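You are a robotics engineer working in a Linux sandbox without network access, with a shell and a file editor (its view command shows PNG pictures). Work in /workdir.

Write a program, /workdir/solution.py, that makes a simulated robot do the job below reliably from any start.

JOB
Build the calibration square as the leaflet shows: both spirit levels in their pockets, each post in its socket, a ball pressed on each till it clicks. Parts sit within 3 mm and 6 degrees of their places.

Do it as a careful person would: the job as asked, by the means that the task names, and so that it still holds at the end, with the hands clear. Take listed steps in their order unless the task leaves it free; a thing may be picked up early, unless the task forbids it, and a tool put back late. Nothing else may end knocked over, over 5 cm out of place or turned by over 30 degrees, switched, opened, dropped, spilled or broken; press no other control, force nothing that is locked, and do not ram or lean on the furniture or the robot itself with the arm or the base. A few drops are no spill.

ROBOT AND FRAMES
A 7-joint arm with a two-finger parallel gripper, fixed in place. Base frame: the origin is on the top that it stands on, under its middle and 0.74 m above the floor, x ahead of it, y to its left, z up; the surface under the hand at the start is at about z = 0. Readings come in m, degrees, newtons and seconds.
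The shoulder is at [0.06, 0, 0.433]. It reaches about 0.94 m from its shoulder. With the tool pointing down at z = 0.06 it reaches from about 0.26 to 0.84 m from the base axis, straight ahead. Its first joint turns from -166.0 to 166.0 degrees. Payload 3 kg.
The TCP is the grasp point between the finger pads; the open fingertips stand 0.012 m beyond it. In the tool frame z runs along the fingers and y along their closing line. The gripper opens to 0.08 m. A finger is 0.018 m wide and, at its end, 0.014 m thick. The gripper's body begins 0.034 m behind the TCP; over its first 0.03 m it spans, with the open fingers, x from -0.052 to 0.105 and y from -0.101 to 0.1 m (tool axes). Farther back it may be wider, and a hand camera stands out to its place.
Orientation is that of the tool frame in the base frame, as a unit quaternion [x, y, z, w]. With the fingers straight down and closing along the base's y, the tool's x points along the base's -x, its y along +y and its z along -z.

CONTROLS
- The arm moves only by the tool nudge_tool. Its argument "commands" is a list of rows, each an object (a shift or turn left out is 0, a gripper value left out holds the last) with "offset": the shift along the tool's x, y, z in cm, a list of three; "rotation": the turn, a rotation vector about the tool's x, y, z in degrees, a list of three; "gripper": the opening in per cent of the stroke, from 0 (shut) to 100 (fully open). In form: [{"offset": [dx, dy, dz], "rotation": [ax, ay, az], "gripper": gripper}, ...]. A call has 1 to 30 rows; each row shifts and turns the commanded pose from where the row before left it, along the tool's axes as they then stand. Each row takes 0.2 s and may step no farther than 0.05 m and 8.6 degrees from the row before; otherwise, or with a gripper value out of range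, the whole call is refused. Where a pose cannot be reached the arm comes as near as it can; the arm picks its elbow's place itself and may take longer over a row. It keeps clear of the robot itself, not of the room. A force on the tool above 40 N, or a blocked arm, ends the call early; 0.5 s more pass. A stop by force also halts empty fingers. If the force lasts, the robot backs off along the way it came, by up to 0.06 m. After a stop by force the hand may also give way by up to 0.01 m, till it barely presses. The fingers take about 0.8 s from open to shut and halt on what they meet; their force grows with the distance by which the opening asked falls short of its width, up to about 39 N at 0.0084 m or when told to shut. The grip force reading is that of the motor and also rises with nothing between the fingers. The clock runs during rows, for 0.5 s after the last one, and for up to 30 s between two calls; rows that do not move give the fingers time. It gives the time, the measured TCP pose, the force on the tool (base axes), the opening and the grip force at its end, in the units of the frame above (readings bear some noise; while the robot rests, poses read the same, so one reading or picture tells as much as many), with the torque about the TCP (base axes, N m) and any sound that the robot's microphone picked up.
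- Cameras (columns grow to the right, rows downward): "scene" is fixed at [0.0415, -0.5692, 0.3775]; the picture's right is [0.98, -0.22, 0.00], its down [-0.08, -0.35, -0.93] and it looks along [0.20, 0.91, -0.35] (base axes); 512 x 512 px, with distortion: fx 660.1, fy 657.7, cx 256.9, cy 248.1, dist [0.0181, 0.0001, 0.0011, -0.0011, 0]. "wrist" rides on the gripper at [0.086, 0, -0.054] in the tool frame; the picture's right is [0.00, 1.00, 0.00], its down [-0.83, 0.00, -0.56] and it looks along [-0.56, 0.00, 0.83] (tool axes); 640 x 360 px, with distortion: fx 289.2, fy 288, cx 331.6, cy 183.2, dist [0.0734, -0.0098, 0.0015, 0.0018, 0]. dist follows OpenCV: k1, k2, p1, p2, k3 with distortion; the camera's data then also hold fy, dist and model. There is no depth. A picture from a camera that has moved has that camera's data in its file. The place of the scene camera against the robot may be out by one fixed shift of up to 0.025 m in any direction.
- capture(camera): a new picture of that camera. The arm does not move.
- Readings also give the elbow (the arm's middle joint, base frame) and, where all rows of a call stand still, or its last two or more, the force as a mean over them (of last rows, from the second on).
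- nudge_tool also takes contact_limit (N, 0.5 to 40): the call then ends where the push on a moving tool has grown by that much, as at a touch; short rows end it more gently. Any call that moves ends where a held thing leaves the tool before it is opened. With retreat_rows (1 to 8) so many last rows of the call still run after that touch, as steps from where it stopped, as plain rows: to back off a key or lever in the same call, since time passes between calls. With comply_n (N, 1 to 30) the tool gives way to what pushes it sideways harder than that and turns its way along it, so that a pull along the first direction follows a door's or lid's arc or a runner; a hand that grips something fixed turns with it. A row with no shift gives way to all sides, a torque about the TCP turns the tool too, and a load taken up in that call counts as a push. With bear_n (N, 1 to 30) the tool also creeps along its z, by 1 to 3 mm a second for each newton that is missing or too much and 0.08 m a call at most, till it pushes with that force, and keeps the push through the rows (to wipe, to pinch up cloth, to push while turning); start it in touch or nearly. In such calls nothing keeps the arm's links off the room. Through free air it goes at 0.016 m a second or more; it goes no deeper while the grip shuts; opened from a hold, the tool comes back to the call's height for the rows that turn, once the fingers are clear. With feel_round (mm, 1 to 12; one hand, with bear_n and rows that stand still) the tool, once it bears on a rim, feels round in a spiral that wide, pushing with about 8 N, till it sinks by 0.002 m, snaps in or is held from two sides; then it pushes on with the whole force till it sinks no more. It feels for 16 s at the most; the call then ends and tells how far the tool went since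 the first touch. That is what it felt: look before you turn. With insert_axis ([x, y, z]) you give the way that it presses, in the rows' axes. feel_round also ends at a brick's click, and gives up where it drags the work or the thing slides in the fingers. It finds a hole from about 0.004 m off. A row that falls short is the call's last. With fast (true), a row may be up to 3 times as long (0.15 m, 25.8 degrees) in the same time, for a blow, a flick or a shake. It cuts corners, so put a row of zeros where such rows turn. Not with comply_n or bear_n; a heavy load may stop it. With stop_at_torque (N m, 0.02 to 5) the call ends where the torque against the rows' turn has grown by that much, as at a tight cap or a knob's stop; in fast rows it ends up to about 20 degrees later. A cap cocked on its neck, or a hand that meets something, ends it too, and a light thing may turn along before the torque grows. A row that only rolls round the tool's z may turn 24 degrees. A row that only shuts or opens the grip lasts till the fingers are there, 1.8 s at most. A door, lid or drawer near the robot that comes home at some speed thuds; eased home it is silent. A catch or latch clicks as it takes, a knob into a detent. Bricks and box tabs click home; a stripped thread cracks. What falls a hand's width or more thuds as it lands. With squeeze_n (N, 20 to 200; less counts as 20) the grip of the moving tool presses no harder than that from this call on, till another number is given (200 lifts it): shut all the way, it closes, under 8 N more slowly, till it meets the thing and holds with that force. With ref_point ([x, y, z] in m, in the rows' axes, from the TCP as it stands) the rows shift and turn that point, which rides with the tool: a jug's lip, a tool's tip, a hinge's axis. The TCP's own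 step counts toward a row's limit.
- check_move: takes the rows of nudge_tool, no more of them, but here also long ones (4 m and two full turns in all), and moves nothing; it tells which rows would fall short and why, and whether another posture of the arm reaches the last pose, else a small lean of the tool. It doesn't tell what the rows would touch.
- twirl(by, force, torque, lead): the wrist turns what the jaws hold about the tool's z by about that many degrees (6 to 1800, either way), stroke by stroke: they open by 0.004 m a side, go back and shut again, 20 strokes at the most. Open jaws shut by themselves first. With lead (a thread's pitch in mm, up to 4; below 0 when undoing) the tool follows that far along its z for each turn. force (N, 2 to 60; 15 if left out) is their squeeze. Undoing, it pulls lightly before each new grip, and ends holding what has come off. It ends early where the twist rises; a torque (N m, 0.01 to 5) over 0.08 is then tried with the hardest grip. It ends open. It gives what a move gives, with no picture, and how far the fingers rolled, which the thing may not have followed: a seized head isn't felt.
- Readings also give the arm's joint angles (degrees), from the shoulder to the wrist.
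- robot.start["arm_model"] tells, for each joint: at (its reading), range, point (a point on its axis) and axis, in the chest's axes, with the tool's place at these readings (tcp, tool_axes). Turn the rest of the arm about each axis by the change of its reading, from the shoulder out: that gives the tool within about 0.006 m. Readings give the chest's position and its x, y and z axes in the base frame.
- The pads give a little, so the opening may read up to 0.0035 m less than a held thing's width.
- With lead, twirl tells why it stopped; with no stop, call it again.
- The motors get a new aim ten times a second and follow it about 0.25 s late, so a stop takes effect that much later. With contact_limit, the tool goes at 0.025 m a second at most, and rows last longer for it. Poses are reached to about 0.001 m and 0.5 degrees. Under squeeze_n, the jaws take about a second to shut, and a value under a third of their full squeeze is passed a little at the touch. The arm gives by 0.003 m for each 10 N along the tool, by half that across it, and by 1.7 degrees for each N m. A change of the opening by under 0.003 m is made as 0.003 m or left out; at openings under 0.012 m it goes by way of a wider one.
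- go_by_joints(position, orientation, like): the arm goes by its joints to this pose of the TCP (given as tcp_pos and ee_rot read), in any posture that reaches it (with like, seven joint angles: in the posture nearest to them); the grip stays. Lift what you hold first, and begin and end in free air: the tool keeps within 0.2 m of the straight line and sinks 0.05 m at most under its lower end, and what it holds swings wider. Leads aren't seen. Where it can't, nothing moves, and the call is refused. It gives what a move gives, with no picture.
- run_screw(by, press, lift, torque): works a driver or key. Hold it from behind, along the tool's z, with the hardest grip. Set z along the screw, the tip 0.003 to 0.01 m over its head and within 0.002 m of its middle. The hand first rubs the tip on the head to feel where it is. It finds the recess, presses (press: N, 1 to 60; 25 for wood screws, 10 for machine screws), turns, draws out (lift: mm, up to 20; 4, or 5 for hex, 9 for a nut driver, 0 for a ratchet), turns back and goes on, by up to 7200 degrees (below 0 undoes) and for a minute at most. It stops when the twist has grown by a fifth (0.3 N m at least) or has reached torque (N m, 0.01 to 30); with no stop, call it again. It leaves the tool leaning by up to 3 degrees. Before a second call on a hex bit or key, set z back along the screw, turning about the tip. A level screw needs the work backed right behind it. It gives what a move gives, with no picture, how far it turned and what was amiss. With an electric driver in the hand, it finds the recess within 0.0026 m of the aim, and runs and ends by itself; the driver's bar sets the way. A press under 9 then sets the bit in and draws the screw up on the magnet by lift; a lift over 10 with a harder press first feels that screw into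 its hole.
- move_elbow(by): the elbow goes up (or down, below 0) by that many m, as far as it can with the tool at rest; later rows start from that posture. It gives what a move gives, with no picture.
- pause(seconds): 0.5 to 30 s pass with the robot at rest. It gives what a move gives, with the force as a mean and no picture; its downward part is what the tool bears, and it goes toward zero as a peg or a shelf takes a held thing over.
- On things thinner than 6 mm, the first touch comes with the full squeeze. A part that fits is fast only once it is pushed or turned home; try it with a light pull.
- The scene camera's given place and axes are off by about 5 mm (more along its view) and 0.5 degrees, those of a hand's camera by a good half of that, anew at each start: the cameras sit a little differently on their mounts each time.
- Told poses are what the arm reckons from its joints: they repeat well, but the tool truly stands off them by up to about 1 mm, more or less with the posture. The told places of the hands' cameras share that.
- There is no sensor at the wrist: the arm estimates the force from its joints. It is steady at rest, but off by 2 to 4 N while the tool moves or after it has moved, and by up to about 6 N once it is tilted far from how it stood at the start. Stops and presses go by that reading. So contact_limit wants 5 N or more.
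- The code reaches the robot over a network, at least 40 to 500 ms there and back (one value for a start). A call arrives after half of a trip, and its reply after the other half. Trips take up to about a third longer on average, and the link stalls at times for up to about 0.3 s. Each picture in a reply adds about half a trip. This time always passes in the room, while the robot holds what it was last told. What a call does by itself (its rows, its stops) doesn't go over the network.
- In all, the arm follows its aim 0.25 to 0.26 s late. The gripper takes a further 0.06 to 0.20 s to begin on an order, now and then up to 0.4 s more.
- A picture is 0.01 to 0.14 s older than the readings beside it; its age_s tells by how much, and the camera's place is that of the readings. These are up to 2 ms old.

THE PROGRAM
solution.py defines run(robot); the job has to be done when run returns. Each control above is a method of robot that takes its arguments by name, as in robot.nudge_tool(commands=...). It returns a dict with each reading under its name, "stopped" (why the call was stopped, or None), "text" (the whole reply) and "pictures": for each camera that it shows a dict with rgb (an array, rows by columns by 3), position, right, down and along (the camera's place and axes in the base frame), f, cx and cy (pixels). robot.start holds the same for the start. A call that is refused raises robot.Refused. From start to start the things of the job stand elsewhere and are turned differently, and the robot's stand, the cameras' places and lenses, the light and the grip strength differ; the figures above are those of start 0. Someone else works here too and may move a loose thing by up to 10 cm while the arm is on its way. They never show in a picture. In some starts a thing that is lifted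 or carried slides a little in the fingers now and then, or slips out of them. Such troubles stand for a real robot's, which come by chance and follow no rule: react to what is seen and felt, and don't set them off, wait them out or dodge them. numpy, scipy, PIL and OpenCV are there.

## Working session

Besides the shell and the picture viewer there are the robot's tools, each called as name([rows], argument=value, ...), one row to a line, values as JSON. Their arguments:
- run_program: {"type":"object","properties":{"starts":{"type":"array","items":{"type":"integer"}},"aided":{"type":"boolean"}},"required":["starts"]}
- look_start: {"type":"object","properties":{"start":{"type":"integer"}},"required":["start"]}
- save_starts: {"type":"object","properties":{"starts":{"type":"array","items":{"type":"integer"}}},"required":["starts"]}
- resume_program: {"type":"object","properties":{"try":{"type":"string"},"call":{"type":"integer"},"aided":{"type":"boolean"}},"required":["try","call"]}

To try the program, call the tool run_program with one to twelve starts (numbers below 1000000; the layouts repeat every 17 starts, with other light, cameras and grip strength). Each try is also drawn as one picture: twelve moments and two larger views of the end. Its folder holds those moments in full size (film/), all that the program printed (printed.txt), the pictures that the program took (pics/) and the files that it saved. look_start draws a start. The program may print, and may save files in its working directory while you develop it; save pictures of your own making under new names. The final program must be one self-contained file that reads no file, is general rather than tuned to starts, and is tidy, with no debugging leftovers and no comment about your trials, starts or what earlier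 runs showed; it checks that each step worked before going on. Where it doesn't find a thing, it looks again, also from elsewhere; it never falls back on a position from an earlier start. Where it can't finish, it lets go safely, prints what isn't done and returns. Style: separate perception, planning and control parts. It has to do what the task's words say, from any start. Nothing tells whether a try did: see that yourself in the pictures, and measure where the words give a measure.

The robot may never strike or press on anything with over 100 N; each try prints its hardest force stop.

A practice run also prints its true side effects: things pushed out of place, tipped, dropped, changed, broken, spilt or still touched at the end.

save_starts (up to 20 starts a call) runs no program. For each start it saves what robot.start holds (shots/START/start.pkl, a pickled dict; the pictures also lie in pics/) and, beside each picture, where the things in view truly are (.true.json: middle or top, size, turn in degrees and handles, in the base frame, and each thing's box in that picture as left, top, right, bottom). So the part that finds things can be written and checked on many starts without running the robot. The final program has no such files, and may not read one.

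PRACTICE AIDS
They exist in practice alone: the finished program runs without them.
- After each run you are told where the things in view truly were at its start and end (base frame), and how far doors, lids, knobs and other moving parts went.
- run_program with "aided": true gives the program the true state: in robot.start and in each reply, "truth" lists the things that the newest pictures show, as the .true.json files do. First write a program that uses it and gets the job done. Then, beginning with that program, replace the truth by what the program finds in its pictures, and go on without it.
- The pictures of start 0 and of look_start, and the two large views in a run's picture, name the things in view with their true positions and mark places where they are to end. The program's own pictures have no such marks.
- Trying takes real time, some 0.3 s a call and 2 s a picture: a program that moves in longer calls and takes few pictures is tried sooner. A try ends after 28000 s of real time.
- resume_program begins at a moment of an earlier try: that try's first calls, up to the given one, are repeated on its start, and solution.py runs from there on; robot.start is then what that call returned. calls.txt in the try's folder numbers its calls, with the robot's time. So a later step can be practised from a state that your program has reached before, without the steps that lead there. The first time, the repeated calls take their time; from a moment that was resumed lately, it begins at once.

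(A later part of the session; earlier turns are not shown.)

run_program(starts=[12,11], aided=true)

```text
start 12: the program ran to its end; ended at 1561 s after 900 calls; force stops 0; side effects: square ball3 is still touched; picture: runs/010_start12/film.png
truly, at the start (base frame, m): calibration frame middle [0.388, 0.15, 0.016], turned -20.0 degrees; spirit level middle [0.391, 0.354, 0.008], turned 22.0 degrees; spirit level middle [0.452, 0.309, 0.008], turned -11.0 degrees; red post middle [0.196, 0.382, 0.032], turned 3.0 degrees; yellow post middle [0.096, 0.376, 0.052], turned 3.0 degrees; green post middle [0.246, 0.385, 0.042], turned 3.0 degrees; blue post middle [0.146, 0.379, 0.062], turned 3.0 degrees; marker ball middle [0.728, 0.39, 0.01], turned -168.0 degrees; marker ball middle [0.635, 0.128, 0.01], turned 148.0 degrees; marker ball middle [0.519, 0.335, 0.01], turned 94.0 degrees; marker ball middle [0.661, 0.362, 0.01], turned 77.0 degrees; post board middle [0.171, 0.381, 0.01], turned 3.0 degrees; leaflet middle [0.339, 0.556, 0.133], turned -6.0 degrees
truly, at the end (base frame, m): calibration frame middle [0.415, 0.131, 0.016], turned -27.0 degrees; spirit level middle [0.318, 0.181, 0.026], turned -117.0 degrees; spirit level middle [-0.115, 0.522, 0.008], turned -75.0 degrees; red post middle [0.279, 0.086, 0.007], turned 56.0 degrees; yellow post middle [0.371, 0.078, 0.064], turned -148.0 degrees; green post middle [0.447, 0.037, 0.03], turned 56.0 degrees; blue post middle [0.348, 0.241, 0.074], turned -68.0 degrees; marker ball middle [0.635, 0.128, 0.01], turned 148.0 degrees; marker ball middle [0.519, 0.335, 0.01], turned 94.0 degrees; marker ball middle [0.372, 0.078, 0.124], turned 48.0 degrees; post board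 middle [0.172, 0.381, 0.01], turned 4.0 degrees; ball board middle [0.66, 0.3, 0.009], turned 0.0 degrees
the ball is not where it seemed to be.
At the ball on the red post: the ball did not go in.
At the level in the long arm: the fingers did not shut on the spirit level.
At the ball on the green post: the ball is turned otherwise than it seemed.
At the ball on the green post: there is no free route.
At the ball on the red post: the hand met something on its way down.
At the ball on the red post: the robot refused: it found no way there; nothing moved.
At the ball on the red post: things lie otherwise than planned.
At the level in the long arm: the frame is no longer where it was.
At the level in the long arm: the hand met something on its way down.
At the level in the long arm: the hand met something on its way down.
At the level in the long arm: the hand met something on its way down.
At the level in the long arm: the hand met something on its way down.
At the red post: the red post is not where it seemed to be.
At the red post: no part for it can be reached.
At the green post: no part for it can be reached.
At the green post: no part for it can be reached.
At the red post: no part for it can be reached.
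At the red post: no part for it can be reached.
At the red post: no part for it can be reached.
At the green post: no part for it can be reached.
At the green post: no part for it can be reached.
At the green post: no part for it can be reached.
At the green post: no part for it can be reached.
At the green post: no part for it can be reached.
At the green post: no part for it can be reached.
At the green post: no part for it can be reached.
ine 1893, in g
    try: r=f(*a,**k)
           ~^^^^^^^^
  File "solution.py", line 1717, in put
    self._lower(self.way.stop(share))
    ~~~~~~~~~~~^^^^^^^^^^^^^^^^^^^^^^
  File "solution.py", line 1665, in _lower
    if not self.arm.slide(*goals, touch=self.BUMP):
           ~~~~~~~~~~~~~~^^^^^^^^^^^^^^^^^^^^^^^^^
  File "solution.py", line 1610, in slide
    if not self._send("nudge_tool", commands=rows[first:first + self.MAX_ROWS], **limit):
           ~~~~~~~~~~^^^^^^^^^^^^^^^^^^^^^^^^^^^^^^^^^^^^^^^^^^^^^^^^^^^^^^^^^^^^^^^^^^^
  File "solution.py", line 1568, in _send
    self.reply = getattr(self.robot, control)(**arguments)
                 ~~~~~~~~~~~~~~~~~~~~~~~~~~~~^^^^^^^^^^^^^
  File "solution.py", line 1881, in call
    if len(s.log)>MAXCALLS: raise RuntimeError('too many calls')
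                            ^^^^^^^^^^^^^^^^^^^^^^^^^^^^^^^^^^^^
RuntimeError: too many calls

real 1625 s cpu 201 s calls 901

start 11: the program ran to its end; ended at 1608 s after 900 calls; force stops 0; side effects: square post1 is still touched; picture: runs/010_start11/film.png
truly, at the start (base frame, m): calibration frame middle [0.394, 0.061, 0.016], turned -165.0 degrees; spirit level middle [0.709, 0.282, 0.008], turned -115.0 degrees; spirit level middle [0.605, 0.083, 0.008], turned 90.0 degrees; red post middle [0.167, 0.262, 0.032], turned -14.0 degrees; yellow post middle [0.07, 0.285, 0.052], turned -14.0 degrees; green post middle [0.216, 0.25, 0.042], turned -14.0 degrees; blue post middle [0.119, 0.273, 0.062], turned -14.0 degrees; marker ball middle [0.798, 0.12, 0.01], turned 48.0 degrees; marker ball middle [0.627, 0.421, 0.022], turned 63.0 degrees; marker ball middle [0.639, 0.166, 0.01], turned 75.0 degrees; marker ball middle [0.688, 0.352, 0.01], turned 172.0 degrees
truly, at the end (base frame, m): calibration frame middle [0.399, 0.067, 0.016], turned -162.0 degrees; spirit level middle [0.642, 0.305, 0.008], turned 45.0 degrees; spirit level middle [0.503, 0.101, 0.026], turned -72.0 degrees; red post middle [0.482, 0.166, 0.044], turned -42.0 degrees; yellow post middle [0.468, 0.12, 0.158], turned 28.0 degrees; green post middle [0.273, 0.097, 0.054], turned -38.0 degrees; blue post middle [0.525, 0.038, 0.074], turned -173.0 degrees; marker ball middle [0.468, 0.12, 0.206], turned -135.0 degrees; marker ball middle [0.627, 0.421, 0.022], turned 63.0 degrees; marker ball middle [0.273, 0.097, 0.092], turned 70.0 degrees; marker ball middle [0.482, 0.166, 0.072], turned -20.0 degrees; post board middle [0.144, 0.268, 0.01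], turned -14.0 degrees; leaflet middle [0.354, 0.516, 0.133], turned 13.0 degrees; ball board middle [0.702, 0.435, 0.009], turned -2.0 degrees
At the ball on the red post: the fingers did not shut on the ball.
At the blue post: the blue post did not go in.
At the ball on the yellow post: the ball did not go in.
At the ball on the blue post: the ball is turned otherwise than it seemed.
At the yellow post: no part for it can be reached.
At the level in the long arm: the spirit level is turned otherwise than it seemed.
At the level in the long arm: the spirit level is turned otherwise than it seemed.
At the level in the long arm: the fingers did not shut on the spirit level.
At the level in the long arm: the spirit level did not go in.
At the level in the long arm: the spirit level did not go in.
At the red post: no part for it can be reached.
At the yellow post: the yellow post did not go in.
At the yellow post: the yellow post did not go in.
 "solution.py", line 1850, in recover
    self.hand.back_off()
    ~~~~~~~~~~~~~~~~~~^^
  File "solution.py", line 1757, in back_off
    arm.slide(*([shifted(arm.aim, rise * UP)] if rise > 0 else []), way.stop(1), step=0.008)
    ~~~~~~~~~^^^^^^^^^^^^^^^^^^^^^^^^^^^^^^^^^^^^^^^^^^^^^^^^^^^^^^^^^^^^^^^^^^^^^^^^^^^^^^^
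  File "solution.py", line 1610, in slide
    if not self._send("nudge_tool", commands=rows[first:first + self.MAX_ROWS], **limit):
           ~~~~~~~~~~^^^^^^^^^^^^^^^^^^^^^^^^^^^^^^^^^^^^^^^^^^^^^^^^^^^^^^^^^^^^^^^^^^^
  File "solution.py", line 1568, in _send
    self.reply = getattr(self.robot, control)(**arguments)
                 ~~~~~~~~~~~~~~~~~~~~~~~~~~~~^^^^^^^^^^^^^
  File "solution.py", line 1881, in call
    if len(s.log)>MAXCALLS: raise RuntimeError('too many calls')
                            ^^^^^^^^^^^^^^^^^^^^^^^^^^^^^^^^^^^^
RuntimeError: too many calls

real 1758 s cpu 255 s calls 901
```

```bash
cd /workdir; head -120 runs/010_start12/trace.txt | cut -c1-170
```

```text
  10 update_world 5 views missing ['blue post', 'ball', 'ball'] (7s)
  17 update_world 8 views missing ['blue post'] (6s)
  25 update_world 11 views missing ['blue post'] (4s)
  34 update_world 14 views missing ['blue post'] (5s)
  44 update_world 17 views missing ['blue post'] (5s)
  55 update_world 20 views missing ['blue post'] (5s)
  65 update_world 23 views missing ['blue post'] (6s)
  65 plan_pick spirit level c0.0 at [0.451 0.309 0.018] yaw -10 tilt 0 open 23 rise 0 -> None 
  70 track spirit level n1 sup 1.00 seen 1.00 d [ 0.5 -0.3 -0. ] turn [ 0.  0. -0.] 
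  72 track spirit level n2 sup 1.00 seen 1.00 d [-0.   0.2 -0.3] turn [ 0.  0. -0.] 
  74 track spirit level n3 sup 0.96 seen 1.00 d [0.3 0.  0.4] turn [ 0.  0. -0.] 
  77 fit_hold sup 0.97 seen 0.62 d [ 0.1 -0.2  0.1] turn [-0.2 -0.5  0.2] 
  77 take done width 14.1 
  79 fit_hold sup 1.00 seen 0.62 d [-0.1 -0.   0. ] turn [ 0.1  0.2 -0.2] 
  80 track frame n1 sup 0.99 seen 0.32 d [-0.9  0.1 -0.2] turn [ 0.  0. -0.] 
  82 fit_hold sup 1.00 seen 0.62 d [-0.  0.  0.] turn [ 0.1  0.2 -0. ] 
  82 track frame n2 sup 0.97 seen 0.30 d [-0.1  0.1  0.7] turn [ 0.  0. -0.] 
  84 fit_hold sup 1.00 seen 0.62 d [-0.  0. -0.] turn [-0.2 -0.2 -0.1] 
  84 track frame n3 sup 0.97 seen 0.29 d [-0.1 -0.   0.2] turn [0. 0. 0.] 
  85 _insert off [1.3 0.1 0.7] F [0.6 0.2 0.9] 
  87 put done spirit level c1.0 at [0.409 0.071 0.039] yaw 160 tilt 0 open 22 rise 0 -> the level in the long arm 
  87 plan_pick spirit level c0.1 at [0.39  0.354 0.02 ] yaw 21 tilt 8 open 23 rise 8 -> None 
  91 track spirit level n1 sup 1.00 seen 1.00 d [-0.3  0.3 -0.2] turn [0.  0.  0.3] 
  93 track spirit level n2 sup 0.99 seen 1.00 d [-0.2  0.  -1.1] turn [ 0.   0.  -0.1] 
  95 track spirit level n3 sup 1.00 seen 1.00 d [0.2 0.  0.3] turn [ 0.   0.  -0.1] 
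  98 fit_hold sup 1.00 seen 0.56 d [-0. -0. -0.] turn [ 0.4 -0.3 -0.2] 
  98 take done width 14.1 
 100 fit_hold sup 1.00 seen 0.56 d [ 0. -0.  0.] turn [ 0.1 -0.5  0.1] 
 101 track frame n1 sup 0.84 seen 0.64 d [ 1.1 -0.8 -1.1] turn [0.  0.  0.1] 
 103 fit_hold sup 1.00 seen 0.55 d [ 0.  -0.1  0. ] turn [-0.1 -0.2  0.2] 
 103 track frame n2 sup 0.86 seen 0.59 d [-0.2  0.   0.4] turn [ 0.  0. -0.] 
 105 fit_hold sup 1.00 seen 0.55 d [ 0.   0.1 -0. ] turn [-0.2 -0.4 -0.2] 
 105 track frame n3 sup 0.87 seen 0.52 d [-0.  0.  0.] turn [ 0.  0. -0.] 
 106 _insert off [ 0.  -0.2 -0.4] F [0.3 1.7 1.3] 
 108 put done spirit level c1.3 at [0.282 0.188 0.04 ] yaw -110 tilt 8 open 22 rise 8 -> the level in the short arm 
 108 plan_pick red post c0.7 at [0.196 0.382 0.044] yaw -29 tilt 15 open 20 rise 15 -> None 
 112 track red post n1 sup 0.90 seen 0.66 d [-0.3  0.3 -0.1] turn [0. 0. 0.] 
 114 track red post n2 sup 0.89 seen 0.71 d [-0.4 -0.1  0.2] turn [-0.1  0.2  0. ] 
 116 track red post n3 sup 0.78 seen 0.74 d [-0.2  0.2 -0.6] turn [0.1 0.1 0. ] 
 119 fit_hold sup 0.79 seen 0.32 d [-0.1 -0.7  0. ] turn [-0.2 -0.3  0. ] 
 119 take done width 11.0 
 122 fit_hold sup 0.82 seen 0.32 d [-0.1 -0.   0.1] turn [-0.2 -0.5  0. ] 
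 123 track frame n1 sup 0.88 seen 0.98 d [-0.3  0.1  0.3] turn [ 0.  0. -0.] 
 125 fit_hold sup 0.79 seen 0.33 d [-0.1 -0.1 -0. ] turn [ 0.1 -0.2 -0. ] 
 125 track frame n2 sup 0.80 seen 0.85 d [-0.   0.   0.1] turn [0. 0. 0.] 
 127 fit_hold sup 0.85 seen 0.33 d [-0.  0.  0.] turn [ 0.1 -0.2  0. ] 
 127 track frame n3 sup 0.77 seen 0.65 d [ 0.  -0.1  0.1] turn [0. 0. 0.] 
 128 _insert SETBACK the red post did not go in
 128 put SETBACK the red post did not go in
 130 fit_hold sup 0.85 seen 0.33 d [-0.1 -0.1 -0. ] turn [ 0.1 -0.3  0. ] 
 132 fit_hold sup 0.79 seen 0.33 d [-0.1  0.   0. ] turn [ 0.  -0.4 -0. ] 
 134 fit_hold sup 0.78 seen 0.32 d [-0.1 -0.   0. ] turn [-0.  -0.3 -0. ] 
 136 fit_hold sup 0.82 seen 0.33 d [-0.   0.1 -0.1] turn [0.6 0.2 0. ] 
 136 update_world 4 views missing ['blue post'] 
 138 fit_hold sup 0.77 seen 0.35 d [-0.1  0.6 -0.2] turn [-0.6  0.1  0. ] 
 139 track frame n1 sup 0.91 seen 0.83 d [-0.1 -0.  -0.3] turn [0. 0. 0.] 
 141 fit_hold sup 0.83 seen 0.35 d [-0.  0. -0.] turn [ 0.   0.1 -0. ] 
 141 track frame n2 sup 0.88 seen 0.65 d [ 0.   0.  -0.1] turn [ 0.   0.  -0.1] 
 143 fit_hold sup 0.83 seen 0.35 d [ 0.  -0.1  0. ] turn [0.1 0.  0. ] 
 143 track frame n3 sup 0.79 seen 0.55 d [-0.   0.   0.1] turn [ 0.  0. -0.] 
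 144 _insert off [ 0.6 -0.1  0.6] F [-0.5  1.3  1.5] 
 146 put done red post c0.7 at [0.261 0.125 0.057] yaw -124 tilt 16 open 19 rise 16 -> the red post 
 146 plan_pick yellow post c0.1 at [0.095 0.376 0.076] yaw -102 tilt 8 open 20 rise 8 -> None 
 151 track yellow post n1 sup 1.00 seen 0.78 d [ 0.1  0.9 -0.1] turn [ 0.1 -0.1 -0. ] 
 153 track yellow post n2 sup 0.95 seen 0.82 d [-0.1  0.5 -0.7] turn [ 0.2 -0.1 -0. ] 
 154 take SETBACK the hand met something on its way down
 163 update_world 4 views missing [] 
 163 plan_pick yellow post c0.2 at [0.096 0.377 0.076] yaw -3 tilt 8 open 20 rise 8 -> None 
 168 track yellow post n1 sup 0.90 seen 1.00 d [-0.6 -1.6 -0.1] turn [-0.  -0.1  0. ] 
 170 track yellow post n2 sup 0.94 seen 0.84 d [-0.6 -0.3 -0.7] turn [-0.1  0.1  0. ] 
 172 track yellow post n3 sup 0.98 seen 0.96 d [ 0.8 -0.   0.5] turn [ 0.  -0.6  0. ] 
 175 fit_hold sup 1.00 seen 0.57 d [-0.2  0.5 -0. ] turn [-0.5 -0.   0. ] 
 175 take done width 12.0 
 178 fit_hold sup 1.00 seen 0.57 d [-0.1  0.1  0.1] turn [-0.1 -0.2 -0. ] 
 179 track frame n1 sup 0.84 seen 0.92 d [0.6 0.7 0.4] turn [ 0.  0. -0.] 
 181 fit_hold sup 1.00 seen 0.56 d [-0.1 -0.   0. ] turn [ 0. -0. -0.] 
 181 track frame n2 sup 0.81 seen 0.89 d [-0.1 -0.  -0.1] turn [ 0.   0.  -0.1] 
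 183 fit_hold sup 1.00 seen 0.57 d [-0.1  0.   0. ] turn [-0. -0.  0.] 
 183 track frame n3 sup 0.75 seen 0.84 d [-0.1 -0.1 -0.1] turn [ 0.  0. -0.] 
 184 _insert off [ 1.2  0.5 -0.1] F [0.2 0.5 1.3] 
 186 put done yellow post c0.1 at [0.349 0.091 0.086] yaw -158 tilt 7 open 19 rise 7 -> the yellow post 
 186 plan_pick blue post c0.0 at [0.144 0.383 0.096] yaw -60 tilt 0 open 20 rise 0 -> None 
 191 track blue post n1 sup 0.99 seen 1.00 d [-1.  -1.5 -0. ] turn [-0.5 -0.   0. ] 
 193 track blue post n2 sup 0.98 seen 1.00 d [-0.1 -0.  -0.5] turn [-0.1  0.   0. ] 
 195 track blue post n3 sup 0.97 seen 1.00 d [ 0.1 -0.1  0.1] turn [-0.1 -0.   0. ] 
 199 fit_hold sup 0.96 seen 0.73 d [0.  0.5 0. ] turn [-0.1  0.2 -0. ] 
 199 take done width 12.0 
 201 fit_hold sup 0.95 seen 0.72 d [ 0.1 -0.1 -0. ] turn [-0.   0.2  0. ] 
 202 track frame n1 sup 0.87 seen 0.78 d [-0.2 -1.8  0.1] turn [0.  0.  0.2] 
 204 fit_hold sup 0.95 seen 0.72 d [ 0.1 -0.   0. ] turn [0.  0.2 0. ] 
 204 track frame n2 sup 0.78 seen 0.67 d [ 0.  -0.  -0.5] turn [0.  0.  0.1] 
 206 fit_hold sup 0.95 seen 0.73 d [ 0. -0.  0.] turn [0.  0.1 0. ] 
 206 track frame n3 sup 0.78 seen 0.60 d [-0.1  0.2  0.1] turn [ 0.  0. -0.] 
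 207 _insert off [0.3 0.1 0.9] F [-1.   0.8  3.1] 
 209 put done blue post c0.0 at [0.307 0.252 0.108] yaw 39 tilt -2 open 19 rise 2 -> the blue post 
 209 plan_pick green post c0.0 at [0.245 0.385 0.056] yaw 56 tilt 0 open 20 rise 0 -> None 
 213 track green post n1 sup 0.92 seen 1.00 d [-0.2 -0.4 -0. ] turn [ 0.1 -0.3  0. ] 
 215 track green post n2 sup 0.94 seen 0.82 d [-0.1 -0.2 -0.9] turn [-0.   0.1 -0. ] 
 217 track green post n3 sup 0.94 seen 1.00 d [0.1 0.3 0.5] turn [ 0.  -0.1  0. ] 
 221 fit_hold sup 1.00 seen 0.49 d [-0.1  0.5 -0.2] turn [-0.3  0.2 -0. ] 
 221 take done width 11.8 
 224 fit_hold sup 0.98 seen 0.51 d [-0.1 -0.   0.1] turn [ 0.1 -0.2  0. ] 
 225 track frame n1 sup 0.97 seen 0.26 d [-1.  -0.7 -0.4] turn [0.  0.  0.6] 
 227 fit_hold sup 0.98 seen 0.51 d [-0. -0.  0.] turn [ 0. -0. -0.] 
 227 track frame n2 sup 0.97 seen 0.23 d [ 0.  -0.  -0.1] turn [0. 0. 0.] 
 229 fit_hold sup 0.98 seen 0.51 d [-0. -0.  0.] turn [ 0.  0. -0.] 
 229 track frame n3 sup 0.97 seen 0.19 d [ 0.   0.  -0.1] turn [ 0.  0. -0.] 
 230 _insert off [ 1.6 -0.4  1.3] F [-0.7 -0.6  1. ] 
 232 put done green post c0.0 at [0.467 0.048 0.067] yaw -158 tilt 0 open 19 rise 0 -> the green post 
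 232 plan_pick ball c0.4 at [0.519 0.335 0.016] yaw -135 tilt 20 open 27 rise 20 -> None 
 237 track ball n1 sup 0.42 seen 1.00 d [-1.  1.  0.] turn [0. 0. 0.] 
 239 track ball n2 sup 0.18 seen 1.00 d [-0.2  0.1 -0.3] turn [0. 0. 0.] 
 239 take SETBACK the ball is not where it seemed to be
 248 update_world 4 views missing [] (4s)
 248 plan_pick ball c0.5 at [0.728 0.39  0.016] yaw -15 tilt 20 open 27 rise 20 -> None 
 253 track ball n1 sup 0.48 seen 1.00 d [-2.5  0.   0. ] turn [0. 0. 0.] 
 255 track ball n2 sup 0.29 seen 1.00 d [-0.1  0.6 -0.3] turn [0. 0. 0.] 
 257 track ball n3 sup 0.29 seen 1.00 d [ 0.4 -0.4 -0. ] turn [0. 0. 0.] 
 260 fit_hold sup 0.85 seen 0.65 d [0.1 0.2 0. ] turn [-0.   0.1  0. ] 
 260 take done width 17.5 
```

```bash
cd /workdir; ls; ls dev dev/src runs; wc -l dev/src/*.py dev/*.py
```

```text
dev
pics
runs
shots
solution.py
start0
dev:
a.png
b.png
ba0.py
build.py
cam.py
fk0.py
hand0.py
kin0.py
lib.py
logwrap.py
meas.py
meas2.py
mont.py
ms0.png
ms1.png
ms2.png
mw0.png
mw1.png
mw2.png
plotlay.py
src
t1.py
t2.py
t3.py
t4.py
t5.py
t6.py
t7.py
t8.py
tile.py
truth.py
tw.py
x_survey.py
xlib.py

dev/src:
10_geometry.py
20_views.py
30_finding.py
32_parts.py
34_tracking.py
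40_planning.py
42_looking.py
44_grasping.py
50_control.py
52_hand.py
60_job.py

runs:
002_start1
003_start7
004_start0
005_start0
006_start12
007_start1
007_start5
007_start8
007_start9
009_start17
009_start18
009_start19
009_start20
009_start21
009_start22
009_start23
009_start24
009_start25
010_start11
010_start12
   384 dev/src/10_geometry.py
   229 dev/src/20_views.py
   126 dev/src/30_finding.py
   256 dev/src/32_parts.py
   104 dev/src/34_tracking.py
   140 dev/src/40_planning.py
    77 dev/src/42_looking.py
   210 dev/src/44_grasping.py
    93 dev/src/50_control.py
   141 dev/src/52_hand.py
   109 dev/src/60_job.py
    40 dev/ba0.py
     8 dev/build.py
    29 dev/cam.py
    19 dev/fk0.py
    14 dev/hand0.py
    61 dev/kin0.py
    18 dev/lib.py
    50 dev/logwrap.py
    31 dev/meas.py
    25 dev/meas2.py
    18 dev/mont.py
    19 dev/plotlay.py
    23 dev/t1.py
    33 dev/t2.py
     4 dev/t3.py
    16 dev/t4.py
    19 dev/t5.py
     8 dev/t6.py
    10 dev/t7.py
    12 dev/t8.py
    15 dev/tile.py
     8 dev/truth.py
    31 dev/tw.py
    15 dev/x_survey.py
    43 dev/xlib.py
  2438 total
```

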